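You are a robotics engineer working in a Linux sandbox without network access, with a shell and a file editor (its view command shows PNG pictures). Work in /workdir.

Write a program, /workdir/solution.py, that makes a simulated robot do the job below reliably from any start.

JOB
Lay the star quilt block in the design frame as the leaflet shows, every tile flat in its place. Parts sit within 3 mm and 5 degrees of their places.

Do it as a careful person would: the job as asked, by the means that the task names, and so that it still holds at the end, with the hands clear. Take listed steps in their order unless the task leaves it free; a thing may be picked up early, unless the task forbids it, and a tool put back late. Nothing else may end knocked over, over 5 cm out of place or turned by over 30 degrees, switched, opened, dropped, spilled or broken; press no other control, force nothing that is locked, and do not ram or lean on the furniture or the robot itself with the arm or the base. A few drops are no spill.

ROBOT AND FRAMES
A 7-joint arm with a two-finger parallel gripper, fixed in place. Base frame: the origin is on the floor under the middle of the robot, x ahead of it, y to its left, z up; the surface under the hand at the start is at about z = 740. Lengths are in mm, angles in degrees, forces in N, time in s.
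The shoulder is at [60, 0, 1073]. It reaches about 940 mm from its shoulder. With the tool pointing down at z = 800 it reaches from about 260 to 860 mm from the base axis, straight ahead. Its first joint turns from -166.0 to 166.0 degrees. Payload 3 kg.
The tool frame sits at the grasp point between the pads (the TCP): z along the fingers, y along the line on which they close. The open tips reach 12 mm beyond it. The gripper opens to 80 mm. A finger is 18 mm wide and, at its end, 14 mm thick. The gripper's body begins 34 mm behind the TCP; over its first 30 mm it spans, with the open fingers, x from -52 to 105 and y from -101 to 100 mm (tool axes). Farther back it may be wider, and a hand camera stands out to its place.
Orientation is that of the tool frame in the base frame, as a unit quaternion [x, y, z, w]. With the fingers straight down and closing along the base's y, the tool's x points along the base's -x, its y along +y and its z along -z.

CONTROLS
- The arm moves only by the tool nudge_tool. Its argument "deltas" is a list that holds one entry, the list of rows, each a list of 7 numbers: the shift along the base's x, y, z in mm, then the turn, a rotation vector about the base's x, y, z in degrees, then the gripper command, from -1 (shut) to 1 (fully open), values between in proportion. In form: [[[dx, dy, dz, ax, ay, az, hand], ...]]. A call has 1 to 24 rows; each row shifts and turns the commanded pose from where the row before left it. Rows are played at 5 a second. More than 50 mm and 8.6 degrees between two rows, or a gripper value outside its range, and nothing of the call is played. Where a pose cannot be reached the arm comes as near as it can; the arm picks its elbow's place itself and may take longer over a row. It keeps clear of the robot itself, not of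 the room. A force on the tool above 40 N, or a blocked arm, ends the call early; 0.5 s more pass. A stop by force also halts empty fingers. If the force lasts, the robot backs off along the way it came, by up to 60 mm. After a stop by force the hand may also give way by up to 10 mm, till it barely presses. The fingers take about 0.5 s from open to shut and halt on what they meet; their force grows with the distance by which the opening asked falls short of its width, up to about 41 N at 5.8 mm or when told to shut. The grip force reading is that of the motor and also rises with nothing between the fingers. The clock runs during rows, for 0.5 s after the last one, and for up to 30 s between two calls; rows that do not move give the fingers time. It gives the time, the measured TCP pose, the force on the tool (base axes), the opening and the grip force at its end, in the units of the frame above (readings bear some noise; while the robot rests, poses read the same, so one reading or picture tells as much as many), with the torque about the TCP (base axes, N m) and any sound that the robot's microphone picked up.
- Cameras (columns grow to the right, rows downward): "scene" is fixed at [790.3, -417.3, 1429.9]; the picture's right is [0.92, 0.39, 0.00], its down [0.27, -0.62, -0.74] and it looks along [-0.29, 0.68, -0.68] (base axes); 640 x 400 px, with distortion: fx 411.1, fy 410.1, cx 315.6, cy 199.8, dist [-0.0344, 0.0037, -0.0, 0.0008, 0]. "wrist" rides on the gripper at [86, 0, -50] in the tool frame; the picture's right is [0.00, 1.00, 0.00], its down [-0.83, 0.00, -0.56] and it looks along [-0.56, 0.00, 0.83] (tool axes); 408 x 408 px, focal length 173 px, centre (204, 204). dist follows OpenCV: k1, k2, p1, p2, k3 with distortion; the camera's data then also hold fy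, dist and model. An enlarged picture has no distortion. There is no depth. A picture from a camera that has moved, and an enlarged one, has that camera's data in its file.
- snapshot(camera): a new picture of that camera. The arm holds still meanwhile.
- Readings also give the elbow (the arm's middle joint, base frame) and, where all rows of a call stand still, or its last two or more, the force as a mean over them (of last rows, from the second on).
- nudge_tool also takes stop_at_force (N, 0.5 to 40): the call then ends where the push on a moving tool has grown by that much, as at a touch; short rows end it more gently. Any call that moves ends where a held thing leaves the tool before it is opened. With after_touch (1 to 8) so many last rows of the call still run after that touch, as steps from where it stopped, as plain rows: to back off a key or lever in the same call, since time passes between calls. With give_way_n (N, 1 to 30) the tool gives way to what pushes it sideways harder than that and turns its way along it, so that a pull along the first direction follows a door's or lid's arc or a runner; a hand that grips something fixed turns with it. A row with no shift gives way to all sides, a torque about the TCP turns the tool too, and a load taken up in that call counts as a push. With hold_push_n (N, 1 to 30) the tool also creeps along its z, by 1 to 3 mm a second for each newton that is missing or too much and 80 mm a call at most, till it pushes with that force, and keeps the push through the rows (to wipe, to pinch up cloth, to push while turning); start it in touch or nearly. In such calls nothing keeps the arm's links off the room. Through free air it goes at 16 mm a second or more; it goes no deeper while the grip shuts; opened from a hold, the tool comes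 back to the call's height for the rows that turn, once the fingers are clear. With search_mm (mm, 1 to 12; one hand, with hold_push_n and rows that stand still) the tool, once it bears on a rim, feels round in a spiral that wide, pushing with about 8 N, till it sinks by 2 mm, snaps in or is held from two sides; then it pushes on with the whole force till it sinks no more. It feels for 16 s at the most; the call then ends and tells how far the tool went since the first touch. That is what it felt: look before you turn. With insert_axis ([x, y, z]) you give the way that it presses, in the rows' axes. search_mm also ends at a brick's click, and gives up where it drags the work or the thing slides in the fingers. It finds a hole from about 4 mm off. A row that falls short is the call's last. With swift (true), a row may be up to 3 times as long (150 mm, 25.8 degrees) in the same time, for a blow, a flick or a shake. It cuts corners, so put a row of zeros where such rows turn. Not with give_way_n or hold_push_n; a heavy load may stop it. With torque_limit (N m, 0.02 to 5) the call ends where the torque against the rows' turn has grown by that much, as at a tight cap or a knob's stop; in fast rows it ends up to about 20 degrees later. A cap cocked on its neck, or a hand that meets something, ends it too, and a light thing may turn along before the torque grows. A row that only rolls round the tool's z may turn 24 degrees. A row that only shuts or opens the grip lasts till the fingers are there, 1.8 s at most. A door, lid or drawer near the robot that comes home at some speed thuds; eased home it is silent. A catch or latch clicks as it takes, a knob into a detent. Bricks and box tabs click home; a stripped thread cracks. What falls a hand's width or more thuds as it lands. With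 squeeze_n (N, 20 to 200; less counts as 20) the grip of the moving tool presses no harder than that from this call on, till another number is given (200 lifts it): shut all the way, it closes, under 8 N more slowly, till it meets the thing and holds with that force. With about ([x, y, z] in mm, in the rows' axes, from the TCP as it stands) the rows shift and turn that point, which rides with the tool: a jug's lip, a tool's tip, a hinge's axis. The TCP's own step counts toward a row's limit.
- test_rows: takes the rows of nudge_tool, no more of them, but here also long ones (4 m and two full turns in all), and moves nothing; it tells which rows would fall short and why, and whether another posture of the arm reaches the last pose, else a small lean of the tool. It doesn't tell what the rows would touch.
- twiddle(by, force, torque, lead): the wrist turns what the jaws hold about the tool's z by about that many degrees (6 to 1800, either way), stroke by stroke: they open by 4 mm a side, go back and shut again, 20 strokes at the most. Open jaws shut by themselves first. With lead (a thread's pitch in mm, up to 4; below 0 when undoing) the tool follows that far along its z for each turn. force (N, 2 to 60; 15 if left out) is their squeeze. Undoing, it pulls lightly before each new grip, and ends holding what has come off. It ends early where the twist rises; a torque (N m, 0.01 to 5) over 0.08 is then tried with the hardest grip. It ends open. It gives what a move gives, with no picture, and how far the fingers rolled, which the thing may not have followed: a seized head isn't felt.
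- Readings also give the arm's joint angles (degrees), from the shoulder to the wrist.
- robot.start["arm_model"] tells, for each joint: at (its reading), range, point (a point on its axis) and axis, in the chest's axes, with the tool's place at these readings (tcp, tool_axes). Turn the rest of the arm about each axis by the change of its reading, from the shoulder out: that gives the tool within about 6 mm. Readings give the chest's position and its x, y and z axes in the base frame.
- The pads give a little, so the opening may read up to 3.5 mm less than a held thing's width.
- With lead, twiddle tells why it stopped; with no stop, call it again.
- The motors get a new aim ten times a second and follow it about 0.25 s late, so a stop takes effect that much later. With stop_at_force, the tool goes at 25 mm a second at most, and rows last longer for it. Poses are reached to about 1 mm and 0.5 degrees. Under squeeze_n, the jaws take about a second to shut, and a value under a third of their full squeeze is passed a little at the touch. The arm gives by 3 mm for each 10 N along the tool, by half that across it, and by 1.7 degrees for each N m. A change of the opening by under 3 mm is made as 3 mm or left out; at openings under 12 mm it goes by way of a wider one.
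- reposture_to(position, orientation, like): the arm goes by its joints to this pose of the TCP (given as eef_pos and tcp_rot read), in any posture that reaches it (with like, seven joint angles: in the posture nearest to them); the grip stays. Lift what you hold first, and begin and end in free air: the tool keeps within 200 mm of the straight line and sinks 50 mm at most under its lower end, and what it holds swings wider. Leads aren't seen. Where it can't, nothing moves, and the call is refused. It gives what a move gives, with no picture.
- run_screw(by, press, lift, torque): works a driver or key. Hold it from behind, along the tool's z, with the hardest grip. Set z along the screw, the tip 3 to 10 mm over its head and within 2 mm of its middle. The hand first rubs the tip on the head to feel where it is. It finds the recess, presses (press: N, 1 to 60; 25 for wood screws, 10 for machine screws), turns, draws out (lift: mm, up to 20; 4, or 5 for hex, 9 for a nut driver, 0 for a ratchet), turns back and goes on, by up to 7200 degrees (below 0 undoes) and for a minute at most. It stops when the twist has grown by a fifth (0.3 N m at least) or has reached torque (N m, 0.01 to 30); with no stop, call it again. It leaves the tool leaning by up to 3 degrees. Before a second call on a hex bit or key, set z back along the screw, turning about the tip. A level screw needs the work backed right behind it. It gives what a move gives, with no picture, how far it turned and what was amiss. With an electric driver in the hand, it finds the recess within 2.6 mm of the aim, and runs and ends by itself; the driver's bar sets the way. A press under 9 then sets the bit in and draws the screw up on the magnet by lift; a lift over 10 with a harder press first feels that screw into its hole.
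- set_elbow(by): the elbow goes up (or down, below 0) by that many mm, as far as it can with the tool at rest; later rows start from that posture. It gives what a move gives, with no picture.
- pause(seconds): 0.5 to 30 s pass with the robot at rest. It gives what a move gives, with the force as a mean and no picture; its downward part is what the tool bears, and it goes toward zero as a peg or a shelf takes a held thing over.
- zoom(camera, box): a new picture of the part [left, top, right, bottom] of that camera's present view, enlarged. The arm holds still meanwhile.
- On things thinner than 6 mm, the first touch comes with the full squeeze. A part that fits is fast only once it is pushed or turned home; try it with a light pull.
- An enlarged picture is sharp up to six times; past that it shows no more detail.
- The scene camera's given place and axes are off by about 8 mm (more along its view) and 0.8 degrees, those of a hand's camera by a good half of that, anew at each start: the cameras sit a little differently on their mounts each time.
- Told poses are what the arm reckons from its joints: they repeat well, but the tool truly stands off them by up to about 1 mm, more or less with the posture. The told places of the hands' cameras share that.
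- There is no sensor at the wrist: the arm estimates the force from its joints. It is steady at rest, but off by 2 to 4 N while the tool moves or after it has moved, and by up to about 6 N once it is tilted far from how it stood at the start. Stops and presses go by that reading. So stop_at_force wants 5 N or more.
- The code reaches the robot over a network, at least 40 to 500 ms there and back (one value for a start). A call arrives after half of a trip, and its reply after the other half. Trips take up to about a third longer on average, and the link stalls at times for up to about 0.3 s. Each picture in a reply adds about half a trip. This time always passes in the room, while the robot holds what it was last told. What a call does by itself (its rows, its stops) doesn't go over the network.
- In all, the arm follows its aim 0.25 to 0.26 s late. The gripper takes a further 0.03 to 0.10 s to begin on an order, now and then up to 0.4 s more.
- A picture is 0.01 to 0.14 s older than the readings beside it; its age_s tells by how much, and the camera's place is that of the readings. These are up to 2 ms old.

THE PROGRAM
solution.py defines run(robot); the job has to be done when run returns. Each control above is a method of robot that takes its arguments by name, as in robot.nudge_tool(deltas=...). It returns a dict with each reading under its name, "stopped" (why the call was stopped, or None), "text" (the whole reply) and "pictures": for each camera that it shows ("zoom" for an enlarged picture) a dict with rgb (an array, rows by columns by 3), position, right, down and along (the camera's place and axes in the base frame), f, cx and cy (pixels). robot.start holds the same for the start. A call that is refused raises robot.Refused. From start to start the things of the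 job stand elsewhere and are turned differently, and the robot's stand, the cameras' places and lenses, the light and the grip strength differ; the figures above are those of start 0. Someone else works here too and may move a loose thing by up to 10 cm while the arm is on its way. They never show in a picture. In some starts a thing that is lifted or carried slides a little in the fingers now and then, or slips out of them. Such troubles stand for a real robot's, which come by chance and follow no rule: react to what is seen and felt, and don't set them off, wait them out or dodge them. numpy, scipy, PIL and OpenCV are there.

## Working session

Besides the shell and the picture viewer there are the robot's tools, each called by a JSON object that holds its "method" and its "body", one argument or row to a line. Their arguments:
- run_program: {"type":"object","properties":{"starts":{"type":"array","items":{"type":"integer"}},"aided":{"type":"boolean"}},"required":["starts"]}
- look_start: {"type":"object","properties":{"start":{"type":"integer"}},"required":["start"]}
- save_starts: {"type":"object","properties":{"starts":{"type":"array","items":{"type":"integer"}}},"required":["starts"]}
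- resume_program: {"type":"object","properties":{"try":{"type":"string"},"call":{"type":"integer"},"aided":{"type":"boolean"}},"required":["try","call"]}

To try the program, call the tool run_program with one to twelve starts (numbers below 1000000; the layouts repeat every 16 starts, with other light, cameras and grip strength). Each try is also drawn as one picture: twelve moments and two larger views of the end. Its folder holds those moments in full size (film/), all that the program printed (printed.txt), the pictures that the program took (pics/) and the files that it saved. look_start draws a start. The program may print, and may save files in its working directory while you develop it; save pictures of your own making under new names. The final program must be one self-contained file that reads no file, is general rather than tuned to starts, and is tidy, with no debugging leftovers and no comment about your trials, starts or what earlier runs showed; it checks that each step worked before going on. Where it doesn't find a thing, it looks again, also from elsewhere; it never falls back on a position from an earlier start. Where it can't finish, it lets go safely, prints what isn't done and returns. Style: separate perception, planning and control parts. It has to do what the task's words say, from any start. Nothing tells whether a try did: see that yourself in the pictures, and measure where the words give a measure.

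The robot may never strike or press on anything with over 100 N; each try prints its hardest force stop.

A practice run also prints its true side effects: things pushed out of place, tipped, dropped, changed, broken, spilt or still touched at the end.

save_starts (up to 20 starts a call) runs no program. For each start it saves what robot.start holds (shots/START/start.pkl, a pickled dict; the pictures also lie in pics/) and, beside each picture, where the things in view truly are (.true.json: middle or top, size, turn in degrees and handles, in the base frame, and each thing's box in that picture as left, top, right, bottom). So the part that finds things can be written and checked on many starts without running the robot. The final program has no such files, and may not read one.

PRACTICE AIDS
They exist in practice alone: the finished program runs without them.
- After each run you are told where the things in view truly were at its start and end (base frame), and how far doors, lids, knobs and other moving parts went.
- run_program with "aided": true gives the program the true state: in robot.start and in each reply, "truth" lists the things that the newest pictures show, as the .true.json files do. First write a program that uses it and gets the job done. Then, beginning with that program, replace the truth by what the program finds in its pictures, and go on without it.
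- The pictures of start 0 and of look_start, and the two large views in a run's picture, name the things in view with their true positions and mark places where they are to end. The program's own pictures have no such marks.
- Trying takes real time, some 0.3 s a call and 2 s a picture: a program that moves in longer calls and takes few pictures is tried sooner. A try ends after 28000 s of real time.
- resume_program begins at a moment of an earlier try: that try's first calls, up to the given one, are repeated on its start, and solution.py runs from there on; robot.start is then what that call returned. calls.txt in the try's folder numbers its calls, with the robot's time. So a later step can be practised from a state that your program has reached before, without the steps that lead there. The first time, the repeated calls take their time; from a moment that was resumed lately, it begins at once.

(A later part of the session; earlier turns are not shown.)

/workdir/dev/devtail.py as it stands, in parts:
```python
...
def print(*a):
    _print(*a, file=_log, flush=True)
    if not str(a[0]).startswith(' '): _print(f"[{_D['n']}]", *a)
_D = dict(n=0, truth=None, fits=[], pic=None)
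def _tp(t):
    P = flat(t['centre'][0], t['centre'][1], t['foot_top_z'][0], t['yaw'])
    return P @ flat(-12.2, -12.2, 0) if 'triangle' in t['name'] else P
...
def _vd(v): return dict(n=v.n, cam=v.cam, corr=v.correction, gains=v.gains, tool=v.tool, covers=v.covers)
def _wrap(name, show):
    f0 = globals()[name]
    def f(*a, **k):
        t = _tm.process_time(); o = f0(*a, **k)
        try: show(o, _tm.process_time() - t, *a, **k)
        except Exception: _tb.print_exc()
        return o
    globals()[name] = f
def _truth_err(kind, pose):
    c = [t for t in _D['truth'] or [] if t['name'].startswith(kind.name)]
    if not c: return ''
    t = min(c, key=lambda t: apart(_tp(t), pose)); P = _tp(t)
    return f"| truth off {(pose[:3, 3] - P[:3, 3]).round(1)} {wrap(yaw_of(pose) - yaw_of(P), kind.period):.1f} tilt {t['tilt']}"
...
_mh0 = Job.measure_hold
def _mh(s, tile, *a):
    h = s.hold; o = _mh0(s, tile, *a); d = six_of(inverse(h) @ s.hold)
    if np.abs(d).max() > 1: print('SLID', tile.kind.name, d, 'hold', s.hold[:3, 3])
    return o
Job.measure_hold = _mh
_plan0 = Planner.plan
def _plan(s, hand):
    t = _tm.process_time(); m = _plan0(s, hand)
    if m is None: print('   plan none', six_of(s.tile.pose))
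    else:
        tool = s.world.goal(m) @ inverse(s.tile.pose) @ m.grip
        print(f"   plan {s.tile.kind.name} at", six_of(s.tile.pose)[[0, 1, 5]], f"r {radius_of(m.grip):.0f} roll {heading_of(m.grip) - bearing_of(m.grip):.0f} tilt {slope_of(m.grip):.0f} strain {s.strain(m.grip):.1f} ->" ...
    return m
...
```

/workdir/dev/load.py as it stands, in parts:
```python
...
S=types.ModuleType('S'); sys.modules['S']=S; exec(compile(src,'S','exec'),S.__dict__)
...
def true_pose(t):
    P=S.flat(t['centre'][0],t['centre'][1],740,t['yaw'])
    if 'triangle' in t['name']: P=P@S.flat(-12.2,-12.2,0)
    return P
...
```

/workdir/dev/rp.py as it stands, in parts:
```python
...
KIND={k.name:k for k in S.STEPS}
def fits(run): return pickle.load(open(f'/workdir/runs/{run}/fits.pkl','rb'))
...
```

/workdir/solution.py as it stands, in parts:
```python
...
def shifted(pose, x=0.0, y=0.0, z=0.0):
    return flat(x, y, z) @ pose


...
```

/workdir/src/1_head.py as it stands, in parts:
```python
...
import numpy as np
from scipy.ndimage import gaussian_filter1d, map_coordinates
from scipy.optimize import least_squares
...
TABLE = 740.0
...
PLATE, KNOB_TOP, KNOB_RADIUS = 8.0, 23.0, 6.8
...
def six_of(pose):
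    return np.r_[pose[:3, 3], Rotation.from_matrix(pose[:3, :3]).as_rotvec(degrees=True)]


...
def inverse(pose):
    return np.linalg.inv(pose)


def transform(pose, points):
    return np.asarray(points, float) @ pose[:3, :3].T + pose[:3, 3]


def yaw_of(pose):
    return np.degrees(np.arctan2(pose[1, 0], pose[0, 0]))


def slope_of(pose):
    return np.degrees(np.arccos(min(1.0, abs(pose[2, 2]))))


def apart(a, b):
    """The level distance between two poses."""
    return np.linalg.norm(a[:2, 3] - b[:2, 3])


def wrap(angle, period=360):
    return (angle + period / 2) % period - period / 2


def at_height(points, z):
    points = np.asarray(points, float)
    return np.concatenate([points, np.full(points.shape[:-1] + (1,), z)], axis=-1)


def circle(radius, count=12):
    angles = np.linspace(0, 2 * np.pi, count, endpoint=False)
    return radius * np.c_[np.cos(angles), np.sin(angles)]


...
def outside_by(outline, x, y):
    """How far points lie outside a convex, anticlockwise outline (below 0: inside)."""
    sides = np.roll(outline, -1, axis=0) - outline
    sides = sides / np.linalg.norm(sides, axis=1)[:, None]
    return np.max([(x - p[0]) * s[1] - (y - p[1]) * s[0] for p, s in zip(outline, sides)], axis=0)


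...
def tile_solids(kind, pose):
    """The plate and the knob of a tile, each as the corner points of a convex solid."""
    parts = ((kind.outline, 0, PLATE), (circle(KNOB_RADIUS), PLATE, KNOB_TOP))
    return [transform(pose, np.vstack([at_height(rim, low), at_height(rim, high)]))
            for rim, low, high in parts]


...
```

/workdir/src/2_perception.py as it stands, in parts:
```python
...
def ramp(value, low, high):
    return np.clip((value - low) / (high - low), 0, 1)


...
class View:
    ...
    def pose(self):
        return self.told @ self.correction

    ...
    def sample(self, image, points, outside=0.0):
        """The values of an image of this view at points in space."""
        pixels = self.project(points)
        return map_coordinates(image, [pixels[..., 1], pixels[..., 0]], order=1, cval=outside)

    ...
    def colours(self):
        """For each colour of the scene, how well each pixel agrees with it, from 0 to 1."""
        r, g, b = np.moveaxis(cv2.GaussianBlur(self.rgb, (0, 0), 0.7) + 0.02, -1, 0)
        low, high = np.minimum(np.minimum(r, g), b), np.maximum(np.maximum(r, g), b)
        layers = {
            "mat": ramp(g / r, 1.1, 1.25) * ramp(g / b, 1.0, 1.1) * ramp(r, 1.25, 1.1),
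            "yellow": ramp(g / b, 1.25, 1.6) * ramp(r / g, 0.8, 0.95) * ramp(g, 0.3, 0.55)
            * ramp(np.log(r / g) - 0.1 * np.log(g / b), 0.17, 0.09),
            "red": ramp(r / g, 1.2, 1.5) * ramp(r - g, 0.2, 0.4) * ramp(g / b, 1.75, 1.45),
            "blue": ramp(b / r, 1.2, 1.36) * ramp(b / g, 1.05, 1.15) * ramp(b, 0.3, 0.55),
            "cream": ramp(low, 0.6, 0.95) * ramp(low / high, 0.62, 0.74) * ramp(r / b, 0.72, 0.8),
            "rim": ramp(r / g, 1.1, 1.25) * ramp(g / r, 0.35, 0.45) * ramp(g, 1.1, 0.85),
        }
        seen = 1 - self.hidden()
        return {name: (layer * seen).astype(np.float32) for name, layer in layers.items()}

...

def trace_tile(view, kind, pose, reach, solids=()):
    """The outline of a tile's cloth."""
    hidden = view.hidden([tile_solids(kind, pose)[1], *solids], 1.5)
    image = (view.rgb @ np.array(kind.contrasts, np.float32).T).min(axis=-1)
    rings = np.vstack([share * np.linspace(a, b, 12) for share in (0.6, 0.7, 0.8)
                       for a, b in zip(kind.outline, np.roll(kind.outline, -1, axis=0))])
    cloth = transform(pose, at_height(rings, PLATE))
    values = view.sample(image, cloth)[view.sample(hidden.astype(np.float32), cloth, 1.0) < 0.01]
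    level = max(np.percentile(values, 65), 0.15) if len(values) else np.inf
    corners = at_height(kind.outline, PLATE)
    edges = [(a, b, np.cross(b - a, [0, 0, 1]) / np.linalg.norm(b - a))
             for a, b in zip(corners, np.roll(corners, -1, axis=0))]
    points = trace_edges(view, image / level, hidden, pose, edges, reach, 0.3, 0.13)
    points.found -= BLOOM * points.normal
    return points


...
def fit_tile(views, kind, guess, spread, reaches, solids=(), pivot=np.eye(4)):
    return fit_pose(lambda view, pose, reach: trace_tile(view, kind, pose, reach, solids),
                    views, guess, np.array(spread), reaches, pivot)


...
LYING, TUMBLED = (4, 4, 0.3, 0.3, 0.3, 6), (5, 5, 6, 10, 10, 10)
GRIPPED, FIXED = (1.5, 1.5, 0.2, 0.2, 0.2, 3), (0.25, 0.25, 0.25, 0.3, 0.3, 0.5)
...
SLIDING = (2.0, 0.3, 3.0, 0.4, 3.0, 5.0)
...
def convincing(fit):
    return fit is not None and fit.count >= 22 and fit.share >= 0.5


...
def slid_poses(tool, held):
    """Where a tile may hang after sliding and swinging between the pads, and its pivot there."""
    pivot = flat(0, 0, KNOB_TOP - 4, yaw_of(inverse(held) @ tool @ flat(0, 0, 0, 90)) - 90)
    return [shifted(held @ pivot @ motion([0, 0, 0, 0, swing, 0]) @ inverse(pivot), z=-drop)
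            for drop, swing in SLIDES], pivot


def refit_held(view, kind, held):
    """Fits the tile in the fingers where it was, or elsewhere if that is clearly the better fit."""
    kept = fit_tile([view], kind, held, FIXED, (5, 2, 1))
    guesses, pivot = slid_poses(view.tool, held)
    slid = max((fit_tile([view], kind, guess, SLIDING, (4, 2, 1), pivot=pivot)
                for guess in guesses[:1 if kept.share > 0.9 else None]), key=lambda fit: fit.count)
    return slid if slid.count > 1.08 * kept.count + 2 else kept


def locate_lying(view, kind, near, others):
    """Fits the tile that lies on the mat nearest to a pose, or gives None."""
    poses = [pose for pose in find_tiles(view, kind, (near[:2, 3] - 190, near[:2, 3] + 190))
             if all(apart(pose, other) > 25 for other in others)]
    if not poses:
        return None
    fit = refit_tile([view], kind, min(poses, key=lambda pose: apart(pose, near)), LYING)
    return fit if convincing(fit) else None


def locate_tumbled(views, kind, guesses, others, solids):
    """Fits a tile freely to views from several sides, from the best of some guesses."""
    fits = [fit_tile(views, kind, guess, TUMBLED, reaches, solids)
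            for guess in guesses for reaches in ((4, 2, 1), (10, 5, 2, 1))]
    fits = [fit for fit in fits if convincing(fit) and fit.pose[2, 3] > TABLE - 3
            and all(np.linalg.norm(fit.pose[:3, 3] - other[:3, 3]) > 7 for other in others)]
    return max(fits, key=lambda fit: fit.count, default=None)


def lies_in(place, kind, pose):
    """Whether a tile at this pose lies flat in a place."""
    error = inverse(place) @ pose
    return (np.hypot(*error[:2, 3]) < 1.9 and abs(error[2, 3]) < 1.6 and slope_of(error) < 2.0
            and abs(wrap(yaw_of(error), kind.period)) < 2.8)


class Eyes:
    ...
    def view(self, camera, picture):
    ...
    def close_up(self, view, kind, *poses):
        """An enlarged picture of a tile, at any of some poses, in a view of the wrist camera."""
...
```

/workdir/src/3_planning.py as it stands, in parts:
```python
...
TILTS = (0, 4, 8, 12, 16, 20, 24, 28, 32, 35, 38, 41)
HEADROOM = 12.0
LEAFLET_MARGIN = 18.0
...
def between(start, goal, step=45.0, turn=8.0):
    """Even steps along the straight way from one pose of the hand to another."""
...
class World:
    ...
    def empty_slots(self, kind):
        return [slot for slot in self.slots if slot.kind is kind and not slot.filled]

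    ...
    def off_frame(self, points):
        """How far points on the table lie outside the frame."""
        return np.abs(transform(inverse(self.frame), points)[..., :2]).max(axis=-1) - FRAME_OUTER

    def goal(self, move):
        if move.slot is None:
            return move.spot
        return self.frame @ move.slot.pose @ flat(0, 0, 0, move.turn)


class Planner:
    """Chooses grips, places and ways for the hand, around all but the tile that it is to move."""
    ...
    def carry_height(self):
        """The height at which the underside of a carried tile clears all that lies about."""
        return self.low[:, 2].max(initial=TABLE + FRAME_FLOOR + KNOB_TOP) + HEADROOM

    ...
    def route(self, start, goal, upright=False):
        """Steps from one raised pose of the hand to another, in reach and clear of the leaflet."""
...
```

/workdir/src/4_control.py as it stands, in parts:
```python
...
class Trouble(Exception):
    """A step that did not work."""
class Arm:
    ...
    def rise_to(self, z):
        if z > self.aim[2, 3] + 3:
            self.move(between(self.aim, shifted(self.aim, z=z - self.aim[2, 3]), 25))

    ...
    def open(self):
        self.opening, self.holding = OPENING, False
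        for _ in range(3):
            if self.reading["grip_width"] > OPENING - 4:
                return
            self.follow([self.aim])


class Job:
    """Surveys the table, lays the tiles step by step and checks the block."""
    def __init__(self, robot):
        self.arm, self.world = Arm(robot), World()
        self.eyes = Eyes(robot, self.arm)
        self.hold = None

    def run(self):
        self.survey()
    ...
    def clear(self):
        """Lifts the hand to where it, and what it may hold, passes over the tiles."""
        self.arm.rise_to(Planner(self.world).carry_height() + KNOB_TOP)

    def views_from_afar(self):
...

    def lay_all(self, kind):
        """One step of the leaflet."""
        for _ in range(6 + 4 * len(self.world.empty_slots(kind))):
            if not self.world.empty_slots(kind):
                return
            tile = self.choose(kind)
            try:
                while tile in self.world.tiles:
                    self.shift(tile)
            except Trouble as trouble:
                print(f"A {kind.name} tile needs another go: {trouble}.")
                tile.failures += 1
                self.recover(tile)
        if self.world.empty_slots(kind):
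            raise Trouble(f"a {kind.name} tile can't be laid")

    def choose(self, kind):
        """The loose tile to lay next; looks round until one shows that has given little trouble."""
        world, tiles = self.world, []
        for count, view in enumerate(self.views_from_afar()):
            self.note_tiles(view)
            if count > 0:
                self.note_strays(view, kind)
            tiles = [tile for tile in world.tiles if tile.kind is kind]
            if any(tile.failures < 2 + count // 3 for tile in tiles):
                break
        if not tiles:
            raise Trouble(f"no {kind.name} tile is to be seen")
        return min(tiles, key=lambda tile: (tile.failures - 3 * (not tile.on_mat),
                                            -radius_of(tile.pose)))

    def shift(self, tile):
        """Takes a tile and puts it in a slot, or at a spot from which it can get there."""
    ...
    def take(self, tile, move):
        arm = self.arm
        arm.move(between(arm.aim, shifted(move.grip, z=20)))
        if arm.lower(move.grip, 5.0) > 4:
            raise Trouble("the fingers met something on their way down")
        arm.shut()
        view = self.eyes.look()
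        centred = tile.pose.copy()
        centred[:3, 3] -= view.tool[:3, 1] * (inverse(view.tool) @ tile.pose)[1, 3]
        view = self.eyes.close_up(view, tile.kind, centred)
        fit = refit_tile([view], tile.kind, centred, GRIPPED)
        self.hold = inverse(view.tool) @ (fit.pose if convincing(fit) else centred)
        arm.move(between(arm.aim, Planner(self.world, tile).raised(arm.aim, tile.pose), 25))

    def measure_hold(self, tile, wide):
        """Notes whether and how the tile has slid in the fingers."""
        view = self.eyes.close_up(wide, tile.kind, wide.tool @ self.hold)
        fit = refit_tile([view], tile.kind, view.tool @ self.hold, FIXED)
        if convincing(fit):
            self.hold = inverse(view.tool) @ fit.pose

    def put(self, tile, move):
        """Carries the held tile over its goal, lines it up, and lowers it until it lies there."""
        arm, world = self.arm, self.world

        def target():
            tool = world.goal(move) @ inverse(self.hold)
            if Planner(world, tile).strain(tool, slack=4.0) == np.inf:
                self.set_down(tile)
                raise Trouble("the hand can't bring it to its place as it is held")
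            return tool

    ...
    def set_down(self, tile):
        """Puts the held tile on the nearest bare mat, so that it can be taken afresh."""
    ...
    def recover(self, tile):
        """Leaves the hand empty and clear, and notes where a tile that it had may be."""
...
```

View /tmp/a.png

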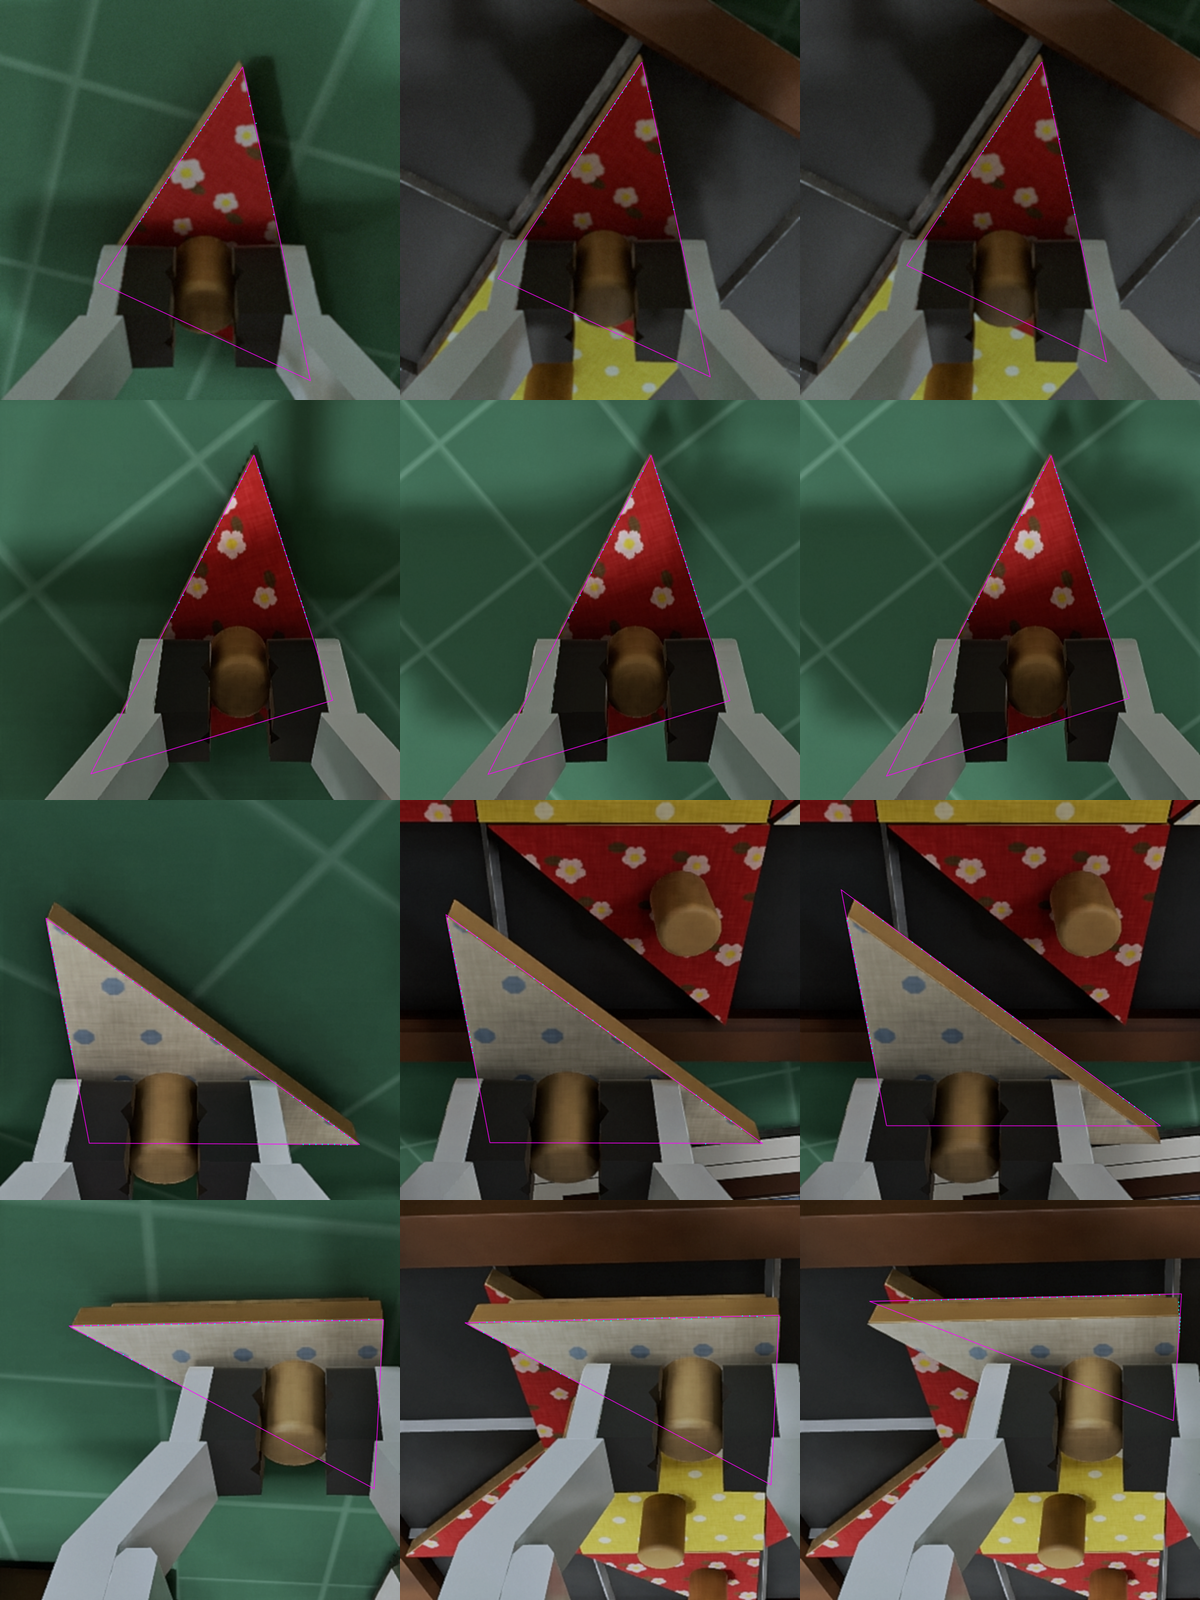

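```bash
cd /workdir; python3 - <<'EOF'
p='src/2_perception.py'; s=open(p).read()
old=s[s.index('def refit_held('):s.index('def locate_lying(')]
new='''def cloth_print(view, kind, pose):
    """The tint of a tile's cloth at a grid of points on it, with NaN where they don't show."""
    x, y = np.meshgrid(*[np.arange(-30, 43, 0.6)] * 2)
    points = transform(pose, at_height(np.c_[x.ravel(), y.ravel()], PLATE))
    points = points[outside_by(kind.outline, x, y).ravel() < -1]
    r, _, b = np.moveaxis(cv2.GaussianBlur(view.rgb, (0, 0), 1.5) + 0.02, -1, 0)
    hidden = view.hidden([tile_solids(kind, pose)[1]], 1.5).astype(np.float32)
    return np.where(view.sample(hidden, points, 1.0) < 0.01, view.sample(b / (r + b), points), np.nan)


def likeness(one, other):
    """How well two sights of a cloth's print agree, up to 1."""
    both = ~np.isnan(one + other)
    return np.corrcoef(one[both], other[both])[0, 1] if both.sum() > 50 else 0.0


def refit_held(view, kind, held, print_seen):
    """Fits the tile in the fingers where it was, or elsewhere if its print has moved there."""
    def rating(fit):
        return likeness(cloth_print(view, kind, fit.pose), print_seen) + 0.3 * fit.share

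    kept = fit_tile([view], kind, held, FIXED, (5, 2, 1))
    if rating(kept) > 1.15:
        return kept
    guesses, pivot = slid_poses(view.tool, held)
    slid = max((fit_tile([view], kind, guess, SLIDING, (4, 2, 1), pivot=pivot) for guess in guesses),
               key=rating)
    return slid if rating(slid) > rating(kept) + 0.04 else kept


'''
s=s.replace(old,new)
open(p,'w').write(s)
EOF
cd dev; cat > an13.py <<'EOF'
from rp import *
from multiprocessing import Pool
cv2.setNumThreads(1)
def one(run):
    out=[];prev=None
    for e in fits(run):
        if e['what']=='tile' and e['spread']==S.GRIPPED: hold=S.inverse(e['view']['tool'])@e['pose']; ref=S.cloth_print(view(run,e['view']),KIND[e['kind']],e['pose'])
        if e['what']=='tile' and e['spread']==S.FIXED:
            v=view(run,e['view']); k=KIND[e['kind']]
            l0=S.likeness(S.cloth_print(v,k,v.tool@hold),ref)
            f=S.refit_held(v,k,v.tool@hold,ref)
            l1=S.likeness(S.cloth_print(v,k,f.pose),ref)
            d=S.six_of(S.inverse(v.tool@hold)@f.pose)
            t=min((t for t in e['truth'] if t['name'].startswith(e['kind'])),key=lambda t:S.apart(true_pose(t),e['pose']))
            P=true_pose(t)
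            out.append((run,e['view']['n'],e['kind'],f.count,f.share,l0,l1,d,f.pose[:3,3]-np.r_[P[:2,3],t['foot_top_z'][0]],S.wrap(S.yaw_of(f.pose)-t['yaw'],k.period),S.slope_of(f.pose),t['tilt']))
            if S.convincing(f): hold=S.inverse(v.tool)@f.pose
    return out
if __name__=='__main__':
    runs=sorted(os.path.basename(x) for x in glob.glob('/workdir/runs/010*'))
    with Pool(2) as p: R=sum(p.map(one,runs),[])
    for k in KIND: print(k,np.percentile([r[5] for r in R if r[2]==k],[0,2,5,10,50]),np.percentile([r[6] for r in R if r[2]==k],[0,2,5,10,50]))
    for r in R:
        if min(r[5],r[6])<.88 or np.abs(r[7]).max()>.8: print(r[0][4:],r[1],r[2],r[3],f'{r[4]:.2f} like {r[5]:.2f} {r[6]:.2f} d',r[7].round(1),'err',r[8].round(1),f'{r[9]:.1f} sl {r[10]:.1f} tilt {r[11]}')
EOF
time python3 an13.py
```

```text
yellow [0.49 0.61 0.75 0.84 0.93] [0.8  0.8  0.82 0.87 0.93]
red [-0.12  0.76  0.78  0.85  0.97] [0.78 0.78 0.83 0.87 0.97]
cream [-0.18  0.11  0.31  0.41  0.88] [0.11 0.35 0.4  0.49 0.89]
blue [0.96 0.98 0.99 0.99 1.  ] [0.96 0.98 0.99 0.99 1.  ]
start17 26 yellow 94 0.88 like 0.88 0.87 d [ 0.1  0.   0.3  0.2 -0.4 -0. ] err [-0.3  1.5  0.4] 1.2 sl 0.7 tilt 0
start17 109 red 37 0.65 like 0.96 0.97 d [ 0.4  0.2 -0.   0.4 -0.9  0.4] err [ 0.6 -0.2  0.2] 0.4 sl 0.8 tilt 1
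start17 126 cream 72 1.00 like 0.81 0.80 d [-0.3 -0.3 -0.5  0.2 -0.4  0.3] err [-1.4  0.9  1. ] 1.5 sl 0.4 tilt 0
start17 129 cream 71 1.00 like 0.79 0.78 d [ 0.2 -0.   0.1  0.   0.  -0. ] err [-0.9  1.1  1. ] 1.5 sl 0.0 tilt 0
start18 24 yellow 92 0.84 like 0.89 0.87 d [ 0.6 -0.1  0.  -0.  -1.  -0. ] err [0.8 0.3 0.2] 0.4 sl 1.2 tilt 1
start18 121 red 56 0.81 like 0.55 0.83 d [-0.2  0.  -0.1  0.1  0.2 -3.8] err [ 0.9 -0.5 -0.3] 0.7 sl 0.2 tilt 0
start18 124 red 56 0.80 like 0.82 0.83 d [ 0.   0.   0.  -0.1 -0.1 -0.1] err [ 1.1 -0.2 -0.2] 1.0 sl 0.1 tilt 0
start18 153 cream 55 0.87 like 0.36 0.96 d [-0.2 -0.4 -0.7  0.3  0.5 -0.8] err [-0.5  0.4  1.9] 0.6 sl 0.7 tilt 0
start18 196 cream 63 0.93 like 0.41 0.40 d [-0.   0.   0.1 -0.1  0.1 -0. ] err [-0.2  1.1  0.7] 1.1 sl 0.3 tilt 0
start18 199 cream 65 0.96 like 0.35 0.35 d [-0.  -0.1  0.1  0.   0.1  0.1] err [0.2 0.2 0.6] 1.2 sl 0.3 tilt 0
start18 374 cream 66 0.92 like 0.64 0.63 d [-0.2  0.   0.1  0.   0.  -0. ] err [-0.  -0.3 -0.2] 0.4 sl 0.1 tilt 0
start18 377 cream 70 0.97 like 0.58 0.58 d [ 0. -0.  0. -0.  0. -0.] err [-0.5  0.1  0.7] 0.3 sl 0.1 tilt 0
start19 104 red 53 0.78 like 0.81 0.81 d [ 0.1  0.1 -0.1  0.1 -0.1 -0. ] err [-0.1  1.  -0.8] 0.0 sl 0.2 tilt 0
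start19 107 red 55 0.81 like 0.78 0.78 d [ 0.   0.1 -0.1 -0.  -0.1 -0. ] err [-0.3  1.7 -0.5] 0.0 sl 0.2 tilt 0
start19 124 cream 62 0.95 like 0.82 0.82 d [ 0.  -0.  -0.  -0.  -0.1  0. ] err [ 0.9 -0.   0.3] -0.2 sl 0.1 tilt 0
start19 127 cream 65 1.00 like 0.82 0.82 d [ 0.  -0.   0.   0.   0.   0.1] err [0.8 0.6 0.4] -0.2 sl 0.1 tilt 0
start19 164 cream 65 0.96 like 0.51 0.51 d [ 0.1  0.1 -0.1  0.2 -0.1  0.1] err [ 0.7 -0.1 -0.7] 0.2 sl 0.4 tilt 0
start19 167 cream 69 1.00 like 0.50 0.49 d [ 0.1  0.  -0.1 -0.  -0.  -0.1] err [ 1.  -0.2 -0.1] -0.1 sl 0.2 tilt 0
start19 184 cream 60 0.92 like 0.50 0.48 d [ 0.  -0.2 -0.   0.2  0.1 -0. ] err [-0.2 -0.5  0.1] -0.4 sl 0.2 tilt 0
start19 187 cream 65 1.00 like 0.51 0.51 d [ 0.  0. -0. -0. -0.  0.] err [-1.   0.1  0.3] -0.9 sl 0.2 tilt 0
start20 124 cream 71 0.99 like 0.77 0.77 d [-0.2 -0.4 -0.6  0.3 -0.3  0.1] err [-0.4  1.2  0.3] 0.8 sl 0.3 tilt 0
start20 127 cream 71 1.00 like 0.78 0.79 d [ 0.  -0.  -0.1 -0.1  0.1  0. ] err [0.3 1.9 0.3] 0.8 sl 0.3 tilt 0
start20 164 cream 67 1.00 like 0.60 0.60 d [-0.1  0.1 -0.1  0.2  0.   0.1] err [ 0.5  0.8 -0.1] 0.9 sl 0.2 tilt 0
start20 167 cream 67 1.00 like 0.63 0.63 d [ 0.   0.  -0.1 -0.  -0.  -0. ] err [0.7 1.4 0.3] 0.4 sl 0.2 tilt 0
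start21 69 red 54 0.79 like 0.87 0.87 d [ 0.   0.1 -0.   0.1  0.1  0. ] err [-0.4  3.3 -0.7] -0.6 sl 0.1 tilt 0
start21 149 cream 73 1.00 like 0.87 0.87 d [ 0.1  0.1  0.  -0.   0.  -0. ] err [-0.3  1.3  0.3] 0.2 sl 0.1 tilt 0
start21 166 cream 60 0.95 like 0.75 0.74 d [ 0.1  0.1 -0.1  0.1 -0.   0.1] err [0.4 1.4 0.1] -0.5 sl 0.2 tilt 0
start21 169 cream 62 0.98 like 0.76 0.76 d [ 0.   0.  -0.1 -0.1  0.  -0. ] err [0.7 0.5 0.6] -0.0 sl 0.2 tilt 0
start21 189 cream 62 0.97 like 0.87 0.87 d [ 0.  -0.1 -0.  -0.   0.1  0. ] err [-0.5  1.6  0.5] 0.1 sl 0.3 tilt 0
start21 206 cream 57 0.97 like 0.83 0.81 d [-0.   0.2 -0.2  0.   0.1  0.1] err [-0.2  0.1 -0.4] 0.2 sl 0.1 tilt 0
start21 209 cream 59 1.00 like 0.81 0.81 d [-0.  -0.   0.   0.1 -0.1  0. ] err [-0.7  0.2  0.3] 0.2 sl 0.1 tilt 0
start23 134 cream 66 1.00 like 0.51 0.51 d [-0.1  0.  -0.  -0.1 -0.   0.1] err [-1.5  0.2  0.2] -1.0 sl 0.1 tilt 1
start23 137 cream 63 0.95 like 0.46 0.46 d [ 0.1 -0.1 -0.1 -0.  -0.  -0. ] err [-1.4  0.1  0.8] -1.0 sl 0.2 tilt 1
start24 147 cream 53 0.95 like 0.53 0.53 d [ 0.1 -0.1 -0.1 -0.1  0.  -0.2] err [ 1.  -0.   0.6] -0.6 sl 0.3 tilt 1
start24 150 cream 55 0.98 like 0.44 0.44 d [-0.   0.   0.   0.1  0.   0. ] err [ 0.6 -0.7  0.8] -0.6 sl 0.3 tilt 1
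start24 167 cream 59 0.98 like 0.12 0.11 d [-0.   0.  -0.1  0.2 -0.2  0. ] err [ 1.4 -0.1  0.5] -0.2 sl 0.5 tilt 0
start24 170 cream 59 0.98 like 0.11 0.12 d [ 0.   0.  -0.   0.1 -0.1 -0. ] err [0.3 0.1 0.7] -0.2 sl 0.1 tilt 0
start25 126 cream 61 0.86 like -0.09 0.91 d [-0.4 -0.6 -1.2 -1.   0.4  3.3] err [0.5 0.5 1.9] -1.9 sl 1.4 tilt 1
start25 186 cream 73 0.81 like -0.18 0.96 d [ -1.   -1.  -10.7  -6.    6.3   3.4] err [-0.8  0.9  9.4] -1.5 sl 8.7 tilt 9
start25 193 cream 80 0.90 like 0.31 0.77 d [ 5.   5.1 -4.4  4.7 -4.6 -1.7] err [ 3.2 -1.2  5.7] -3.2 sl 12.2 tilt 11
start25 199 cream 80 0.94 like 0.19 0.88 d [ 1.   1.5  2.3  8.5 -8.  -2.5] err [ 3.9 -0.7 -4.7] -2.9 sl 5.6 tilt 1
start26 24 yellow 97 0.85 like 0.73 0.80 d [-0.1  0.2 -1.  -0.3  0.  -1.6] err [1.4 0.1 0.4] 0.8 sl 0.2 tilt 0
start26 27 yellow 98 0.84 like 0.81 0.81 d [ 0.   0.  -0.2  0.1  0.1 -0. ] err [ 1.  -0.4  0.4] 0.3 sl 0.2 tilt 1
start26 165 cream 65 0.98 like 0.67 0.67 d [ 0.1  0.  -0.1  0.2 -0.1  0.1] err [ 1.2 -0.1  0.4] 0.8 sl 0.2 tilt 0
start26 168 cream 68 1.00 like 0.56 0.56 d [ 0.   0.  -0.   0.  -0.1 -0. ] err [ 0.6 -0.3  0.3] 0.3 sl 0.3 tilt 0
start27 24 yellow 101 0.94 like 0.49 0.98 d [ 0.   0.1 -0.4  0.  -0.2 -4.4] err [-1.3  1.1  0.6] -1.4 sl 0.4 tilt 0
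start27 47 red 52 0.78 like 0.84 0.84 d [ 0.1  0.1  0.   0.1 -0.  -0. ] err [-2.2  1.7 -0.2] -1.2 sl 0.3 tilt 0
start27 50 red 52 0.78 like 0.84 0.85 d [-0.   0.  -0.1  0.1  0.   0. ] err [-2.2  1.7 -0.1] -1.2 sl 0.3 tilt 0
start27 87 red 52 0.79 like 0.78 0.78 d [ 0.   0.  -0.1  0.1 -0.1  0. ] err [ 0.9  0.9 -0.5] -0.5 sl 0.1 tilt 0
start27 90 red 51 0.78 like 0.78 0.78 d [-0.  -0.   0.1  0.1 -0.   0. ] err [ 0.9  0.2 -1. ] -1.0 sl 0.0 tilt 0
start27 108 red 59 0.82 like -0.12 0.97 d [-0.6 -0.5 -5.5 -1.1  1.2 -2.8] err [-2.1  2.7  0.7] -1.0 sl 1.5 tilt 2
start27 158 cream 62 0.86 like 0.87 0.87 d [-0.1 -0.1 -0.1 -0.   0.1  0.2] err [-2.4  1.   1.5] -2.0 sl 0.4 tilt 1
start27 161 cream 72 1.00 like 0.87 0.87 d [-0.   0.1  0.1 -0.1 -0.  -0. ] err [-1.8  0.6  1.4] -2.1 sl 0.1 tilt 1
start27 178 cream 57 0.79 like 0.38 0.38 d [-0.2 -0.1 -0.2  0.1 -0.2 -0. ] err [-2.8 -0.2  0.6] -1.3 sl 0.2 tilt 0
start27 181 cream 70 0.97 like 0.36 0.36 d [ 0.  0. -0. -0. -0.  0.] err [-2.9 -0.   1. ] -1.1 sl 0.3 tilt 0
start27 218 cream 71 0.99 like 0.88 0.88 d [ 0.   0.2  0.2 -0.2  0.  -0. ] err [-1.3  0.2  0.7] -0.8 sl 0.4 tilt 0
start29 129 cream 53 0.98 like 0.82 0.83 d [ 0.2  0.  -0.1 -0.1  0.2 -0.1] err [ 1.3 -0.   1. ] 0.0 sl 0.6 tilt 1
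start29 132 cream 54 1.00 like 0.83 0.83 d [ 0. -0. -0.  0.  0.  0.] err [ 1.2 -0.2  0.7] 0.2 sl 0.1 tilt 0
start29 149 cream 65 0.96 like 0.82 0.82 d [ 0.1  0.1 -0.2  0.   0.1  0.1] err [ 1.5 -0.7  0.4] 0.3 sl 0.2 tilt 0
start29 152 cream 68 1.00 like 0.80 0.80 d [ 0.1  0.  -0.1  0.  -0.  -0. ] err [ 1.5 -0.7  0.7] -0.2 sl 0.2 tilt 0
start29 169 cream 62 0.87 like 0.50 0.50 d [ 0.  -0.1 -0.1  0.2 -0.1  0.2] err [ 0.5 -0.2  0.6] -0.0 sl 0.7 tilt 1
start29 172 cream 68 0.96 like 0.44 0.45 d [ 0.  -0.  -0.1  0.  -0.   0. ] err [ 1.  -0.   0.3] 0.0 sl 0.3 tilt 0
start29 195 cream 55 0.77 like 0.83 0.83 d [ 0.1 -0.2  0.   0.1 -0.1  0. ] err [ 0.8 -0.9  0.8] -0.0 sl 0.3 tilt 1
start29 198 cream 71 1.00 like 0.82 0.83 d [-0.1  0.  -0.1  0.1 -0.  -0.1] err [ 1.1 -0.9  0.7] -0.0 sl 0.4 tilt 1
start31 114 red 42 0.72 like 0.77 0.86 d [-0.3 -0.1 -0.2  0.1 -0.2  0.1] err [-2.1  1.4 -0.1] 0.9 sl 0.5 tilt 0
start31 117 red 42 0.72 like 0.85 0.84 d [ 0.1  0.   0.   0.  -0.   0. ] err [-1.5  1.9  0.2] 1.0 sl 0.5 tilt 0
start31 178 cream 71 0.99 like 0.77 0.77 d [-0.2 -0.1 -0.   0.  -0.1  0. ] err [-1.8  1.6 -0.1] 1.7 sl 0.1 tilt 0
start31 181 cream 72 1.00 like 0.75 0.75 d [ 0.   0.1  0.  -0.1  0.  -0. ] err [-1.5  1.6  0.3] 1.1 sl 0.1 tilt 0
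real	0m29.676s
user	0m56.941s
sys	0m0.549s
```

```bash
cd /workdir; python3 - <<'EOF'
p='src/2_perception.py'; s=open(p).read()
old=s[s.index('def cloth_print('):s.index('def refit_held(')]
new='''def cloth_print(view, kind, pose):
    """The print on a tile's cloth, as the change of tint over a grid; 0 where it doesn't show."""
    x, y = np.meshgrid(*[np.arange(-30, 43, 0.6)] * 2)
    points = transform(pose, at_height(np.stack([x, y], axis=-1), PLATE))
    r, _, b = np.moveaxis(cv2.GaussianBlur(view.rgb, (0, 0), 2.0) + 0.02, -1, 0)
    hidden = view.hidden([tile_solids(kind, pose)[1]], 2.0).astype(np.float32)
    shown = 1.0 * (outside_by(kind.outline, x, y) < -1.5) * (view.sample(hidden, points, 1.0) < 0.01)
    tint = view.sample(b / (r + b), points) * shown
    return tint - shown * gaussian_filter(tint, 8) / (gaussian_filter(shown, 8) + 1e-9)


def likeness(one, other):
    """How well two sights of a cloth's print agree, up to 1."""
    both = one * other != 0
    return np.corrcoef(one[both], other[both])[0, 1] if both.sum() > 50 else 0.0


'''
s=s.replace(old,new)
open(p,'w').write(s)
p='src/1_head.py'; s=open(p).read()
s=s.replace("import gaussian_filter1d,","import gaussian_filter, gaussian_filter1d,")
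open(p,'w').write(s)
EOF
cd dev; sed -i 's/min(r\[5\],r\[6\])<.88/min(r[5],r[6])<.6/' an13.py; python3 an13.py
```

```text
yellow [0.46 0.65 0.87 0.95 0.99] [0.94 0.94 0.95 0.97 0.99]
red [-0.14  0.9   0.97  0.97  0.99] [0.96 0.97 0.97 0.98 0.99]
cream [0.13 0.28 0.7  0.86 0.97] [0.7  0.76 0.86 0.92 0.97]
blue [0.98 0.99 0.99 0.99 1.  ] [0.99 0.99 0.99 0.99 1.  ]
start17 109 red 37 0.65 like 0.99 0.99 d [ 0.4  0.2 -0.   0.4 -0.9  0.4] err [ 0.6 -0.2  0.2] 0.4 sl 0.8 tilt 1
start18 24 yellow 92 0.84 like 0.99 0.97 d [ 0.6 -0.1  0.  -0.  -1.  -0. ] err [0.8 0.3 0.2] 0.4 sl 1.2 tilt 1
start18 121 red 56 0.81 like 0.60 0.99 d [-0.2  0.  -0.1  0.1  0.2 -3.8] err [ 0.9 -0.5 -0.3] 0.7 sl 0.2 tilt 0
start18 153 cream 55 0.87 like 0.28 0.95 d [-0.2 -0.4 -0.7  0.3  0.5 -0.8] err [-0.5  0.4  1.9] 0.6 sl 0.7 tilt 0
start25 126 cream 61 0.86 like 0.13 0.97 d [-0.4 -0.6 -1.2 -1.   0.4  3.3] err [0.5 0.5 1.9] -1.9 sl 1.4 tilt 1
start25 186 cream 73 0.81 like 0.19 0.98 d [ -1.   -1.  -10.7  -6.    6.3   3.4] err [-0.8  0.9  9.4] -1.5 sl 8.7 tilt 9
start25 193 cream 80 0.90 like 0.54 0.76 d [ 5.   5.1 -4.4  4.7 -4.6 -1.7] err [ 3.2 -1.2  5.7] -3.2 sl 12.2 tilt 11
start25 199 cream 80 0.94 like 0.33 0.86 d [ 1.   1.5  2.3  8.5 -8.  -2.5] err [ 3.9 -0.7 -4.7] -2.9 sl 5.6 tilt 1
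start26 24 yellow 97 0.85 like 0.85 0.94 d [-0.1  0.2 -1.  -0.3  0.  -1.6] err [1.4 0.1 0.4] 0.8 sl 0.2 tilt 0
start27 24 yellow 101 0.94 like 0.46 0.99 d [ 0.   0.1 -0.4  0.  -0.2 -4.4] err [-1.3  1.1  0.6] -1.4 sl 0.4 tilt 0
start27 108 red 59 0.82 like -0.14 0.98 d [-0.6 -0.5 -5.5 -1.1  1.2 -2.8] err [-2.1  2.7  0.7] -1.0 sl 1.6 tilt 2
```

```bash
cd /workdir; python3 - <<'EOF'
p='src/2_perception.py'; s=open(p).read()
old=s[s.index('def refit_held('):s.index('def locate_lying(')]
new='''def refit_held(view, kind, held, first_print):
    """Fits the tile in the fingers where the print on its cloth now shows, or gives None."""
    def rated(fit):
        return likeness(cloth_print(view, kind, fit.pose), first_print) + 0.3 * fit.share, fit

    rating, fit = rated(fit_tile([view], kind, held, FIXED, (5, 2, 1)))
    if rating < 1.15:
        guesses, pivot = slid_poses(view.tool, held)
        better, slid = max((rated(fit_tile([view], kind, guess, SLIDING, (4, 2, 1), pivot=pivot))
                            for guess in guesses), key=lambda pair: pair[0])
        if better > rating + 0.05:
            rating, fit = better, slid
    return fit if rating > 0.65 else None


'''
s=s.replace(old,new)
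old=s[s.index('def locate_tumbled('):s.index('def lies_in(')]
new='''def shows_tile(view, kind, pose, solids):
    """Whether a view has a tile's cloth and knob where they would be at this pose."""
    def share(colour, points, covers):
        points = transform(pose, points)
        shown = view.sample(view.hidden(covers).astype(np.float32), points, 1.0) < 0.01
        return view.sample(view.colours[colour], points[shown]).mean() if shown.any() else 1.0

    cloth = share(kind.name, cloth_points(kind), [tile_solids(kind, pose)[1], *solids])
    return cloth > 0.3 and share("wood", at_height(circle(3), KNOB_TOP - 5), ()) > 0.3


def locate_tumbled(views, kind, guesses, others, solids):
    """Fits a tile freely to views from several sides, from the best of some guesses."""
    fits = [fit_tile(views, kind, guess, TUMBLED, reaches, solids)
            for guess in guesses for reaches in ((4, 2, 1), (10, 5, 2, 1))]
    fits = [fit for fit in fits if convincing(fit) and fit.pose[2, 3] > TABLE - 3
            and all(np.linalg.norm(fit.pose[:3, 3] - other[:3, 3]) > 7 for other in others)
            and all(shows_tile(view, kind, fit.pose, solids) for view in views)]
    return max(fits, key=lambda fit: fit.count, default=None)


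'''
s=s.replace(old,new)
s=s.replace('''            "rim": ramp(''','''            "wood": ramp(r / g, 1.04, 1.12) * ramp(r / g, 1.8, 1.55) * ramp(g / b, 1.1, 1.2),
            "rim": ramp(''')
s=s.replace('''    rings = np.vstack([share * np.linspace(a, b, 12) for share in (0.6, 0.7, 0.8)
                       for a, b in zip(kind.outline, np.roll(kind.outline, -1, axis=0))])
    cloth = transform(pose, at_height(rings, PLATE))
''','''    cloth = transform(pose, cloth_points(kind))
''')
s=s.replace('''def trace_tile(''','''def cloth_points(kind):
    """Points spread over a tile's cloth, between its knob and its edges."""
    rim = np.linspace(kind.outline, np.roll(kind.outline, -1, axis=0), 12).reshape(-1, 2)
    return at_height(np.vstack([0.6 * rim, 0.7 * rim, 0.8 * rim]), PLATE)


def trace_tile(''')
open(p,'w').write(s)
EOF
cd dev; cat > an15.py <<'EOF'
from rp import *
def shares(v,kind,pose,solids):
    def share(colour, points, covers):
        points = S.transform(pose, points)
        shown = v.sample(v.hidden(covers).astype(np.float32), points, 1.0) < 0.01
        return v.sample(v.colours[colour], points[shown]).mean() if shown.any() else 1.0
    return share(kind.name,S.cloth_points(kind),[S.tile_solids(kind,pose)[1],*solids]),share('wood',S.at_height(S.circle(3),18),())
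if __name__=='__main__':
  rec={}
  for run in sorted(os.path.basename(x) for x in glob.glob('/workdir/runs/010*')):
    for i,e in enumerate(fits(run)):
        if e['what']=='tile' and e['spread']==S.LAID and e['share']>.5 and i%2:
            rec.setdefault(e['kind'],[]).append((*shares(view(run,e['view']),KIND[e['kind']],e['pose'],e['solids']),int(run[9:]),e['view']['n']))
        if e['what']=='tumbled' and e['pose'] is not None:
            print(run,e['view']['n'],e['kind'],np.array([shares(view(run,vd),KIND[e['kind']],e['pose'],e['solids']) for vd in e['views']]).ravel())
  for k,r in rec.items():
    r=np.array(r); print(k,len(r),np.percentile(r[:,0],[0,2,10,50]),np.percentile(r[:,1],[0,2,10,50]),r[r[:,1].argmin()],r[r[:,0].argmin()])
EOF
python3 an15.py
```

```text
010_start17 169 cream [0.98 0.04 0.98 0.13]
010_start18 107 red [0.86 0.72 0.85 0.87]
010_start18 210 cream [0.   1.   0.19 0.  ]
010_start18 278 cream [1.   1.   0.22 0.  ]
010_start18 294 cream [1. 1. 1. 1.]
010_start18 306 cream [1.   1.   1.   1.   0.53 0.25]
010_start18 324 cream [0.29 0.25 0.27 0.  ]
010_start18 333 cream [1.   1.   0.97 0.  ]
010_start18 340 cream [1. 1. 1. 1. 1. 0.]
010_start25 209 cream [0.96 1.   0.97 1.  ]
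010_start27 143 cream [0.99 0.95 0.99 0.84]
red 46 [0.81 0.82 0.82 0.85] [0.45 0.6  0.85 1.  ] [ 0.85  0.45 17.   94.  ] [  0.81   1.    20.   291.  ]
cream 47 [0.87 0.91 0.94 0.98] [0.16 0.21 0.66 1.  ] [  1.     0.16  21.   312.  ] [  0.87   1.    26.   153.  ]
yellow 17 [0.94 0.94 0.94 0.95] [0.99 0.99 1.   1.  ] [ 0.94  0.99 25.   32.  ] [  0.94   1.    19.   275.  ]
blue 45 [0.84 0.86 0.92 0.98] [0.66 0.84 0.96 1.  ] [  1.     0.66  18.   480.  ] [  0.84   0.93  26.   289.  ]
```

```bash
cd /workdir; python3 - <<'EOF'
p='src/2_perception.py'; s=open(p).read()
old=s[s.index('def shows_tile('):s.index('def locate_tumbled(')]
new='''def shows_cloth(view, kind, pose, solids):
    """Whether a view has the colour of a tile's cloth where that would be at this pose."""
    hidden = view.hidden([tile_solids(kind, pose)[1], *solids]).astype(np.float32)
    points = transform(pose, cloth_points(kind))
    shown = view.sample(hidden, points, 1.0) < 0.01
    return shown.mean() > 0.2 and view.sample(view.colours[kind.name], points[shown]).mean() > 0.55


'''
s=s.replace(old,new)
s=s.replace("and all(shows_tile(view, kind, fit.pose, solids) for view in views)]","and sum(shows_cloth(view, kind, fit.pose, solids) for view in views) >= 2]")
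s=s.replace('''            "wood": ramp(r / g, 1.04, 1.12) * ramp(r / g, 1.8, 1.55) * ramp(g / b, 1.1, 1.2),
''','')
open(p,'w').write(s)

p='src/3_planning.py'; s=open(p).read()
s=s.replace("HEADROOM = 12.0","HEADROOM = 15.0")
open(p,'w').write(s)

p='src/4_control.py'; s=open(p).read()
s=s.replace('''        self.hold = None

    def run(self):''','''        self.hold = self.first_hold = self.first_print = None

    def run(self):''')
s=s.replace('''        self.arm.rise_to(Planner(self.world).carry_height() + KNOB_TOP)
''','''        below = KNOB_TOP
        if self.hold is not None:
            below = max(below, self.arm.aim[2, 3] - (self.arm.aim @ self.hold)[2, 3])
        self.arm.rise_to(Planner(self.world).carry_height() + below)
''')
s=s.replace('''        self.hold = inverse(view.tool) @ (fit.pose if convincing(fit) else centred)
''','''        held = fit.pose if convincing(fit) else centred
        self.hold = self.first_hold = inverse(view.tool) @ held
        self.first_print = cloth_print(view, tile.kind, held)
''')
old=s[s.index('    def measure_hold('):s.index('    def put(')]
new='''    def measure_hold(self, tile, wide):
        """Notes how the tile now sits in the fingers, and makes sure that they still have it well."""
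        held = wide.tool @ self.hold
        view = self.eyes.close_up(wide, tile.kind, held, shifted(held, z=-12))
        fit = refit_held(view, tile.kind, held, self.first_print)
        if convincing(fit):
            self.hold = inverse(view.tool) @ fit.pose
        slide = inverse(self.first_hold) @ self.hold
        if slide[2, 3] < -6.5 or slope_of(slide) > 5 or (fit is None and tile.failures < 2):
            raise Trouble("it has slid too far in the fingers")

'''
s=s.replace(old,new)
s=s.replace('''                self.set_down(tile)
                raise Trouble("the hand can't bring''','''                raise Trouble("the hand can't bring''')
old=s[s.index('    def lay_all('):s.index('    def choose(')]
new='''    def lay_all(self, kind):
        """One step of the leaflet."""
        world = self.world
        tries = 8 + 4 * len(world.empty_slots(kind))
        while world.empty_slots(kind):
            if tries == 0:
                raise Trouble(f"a {kind.name} tile can't be laid")
            tries -= 1
            tile = self.choose(kind)
            try:
                while tile in world.tiles:
                    self.shift(tile)
            except Trouble as trouble:
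                print(f"A {kind.name} tile needs another go: {trouble}.")
                tile.failures += 1
                self.recover(tile)
        world.tiles = [tile for tile in world.tiles if tile.kind is not kind]

'''
s=s.replace(old,new)
open(p,'w').write(s)

p='dev/devtail.py'; s=open(p).read()
s=s.replace('''def _mh(s, tile, *a):
    h = s.hold; o = _mh0(s, tile, *a); d = six_of(inverse(h) @ s.hold)
    if np.abs(d).max() > 1: print('SLID', tile.kind.name, d, 'hold', s.hold[:3, 3])
    return o
''','''def _mh(s, tile, *a):
    h = s.hold
    try: return _mh0(s, tile, *a)
    finally:
        d = six_of(inverse(h) @ s.hold)
        if np.abs(d).max() > 1.3: print('SLID', tile.kind.name, d.round(1))
def _s_held(o, t, view, kind, held, first):
    if o is None: print(f'held@{view.n} none'); return
    print(f"    held@{view.n} {kind.name} d", six_of(inverse(held) @ o.pose), o.count, f"{o.share:.2f} like {likeness(cloth_print(view, kind, o.pose), first):.2f} {t:.1f}s", _truth_err(kind, o.pose))
    _D['fits'].append(dict(what='tile', view=_vd(view), kind=kind.name, guess=held, spread=FIXED, solids=[], pose=o.pose, count=o.count, share=o.share, truth=_D['truth']))
_wrap('refit_held', _s_held)
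''')
open(p,'w').write(s)
EOF
cat > dev/drops.py <<'EOF'


# ---- dev: staged drops over the frame, to practise the recovery ----
_rng = None
_go0 = Job.go
def _go(s, goal, tile=None):
    global _rng
    if _rng is None: _rng = np.random.default_rng(int(abs(s.world.frame[0, 3] * 100)) if s.world.frame is not None else None)
    if s.arm.holding and tile is not None and not getattr(tile, 'dropped', 0) and s.world.off_frame(goal[:3, 3]) < 0 and _rng.random() < 0.4:
        tile.dropped = 1
        path = [p for a, b in zip([s.arm.aim] + Planner(s.world, tile).route(s.arm.aim, goal), Planner(s.world, tile).route(s.arm.aim, goal)) for p in between(a, b, 12)]
        over = [i for i, p in enumerate(path) if s.world.off_frame(p[:3, 3]) < 15]
        stop = path[_rng.choice(over)]
        _go0(s, stop, tile)
        s.arm.reading = s.arm.robot.nudge_tool(deltas=[[[0, 0, 0, 0, 0, 0, -0.5], [0, 0, 0, 0, 0, 0, -0.5], [0, 0, 0, 0, 0, 0, -1]]])
        s.arm.holding = False
        near = [t for t in _D['truth'] or [] if t['name'].startswith(tile.kind.name)]
        t = min(near, key=lambda t: apart(_tp(t), stop), default=None)
        print('STAGED', tile.kind.name, 'in frame', six_of(inverse(s.world.frame) @ stop @ s.hold)[[0, 1, 5]].round(), t and (t['centre'], t['tilt']))
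        raise Trouble("staged drop")
    _go0(s, goal, tile)
Job.go = _go
EOF
cat > dev/build.sh <<'EOF'
cd /workdir; cat src/[0-9]_*.py > solution.py; [ -n "$1" ] && cat dev/devtail.py >> solution.py; [ "$1" = drops ] && cat dev/drops.py >> solution.py; python3 -m py_compile solution.py && wc -l solution.py; rm -rf __pycache__
EOF
sh dev/build.sh drops
```

```text
1699 solution.py
```

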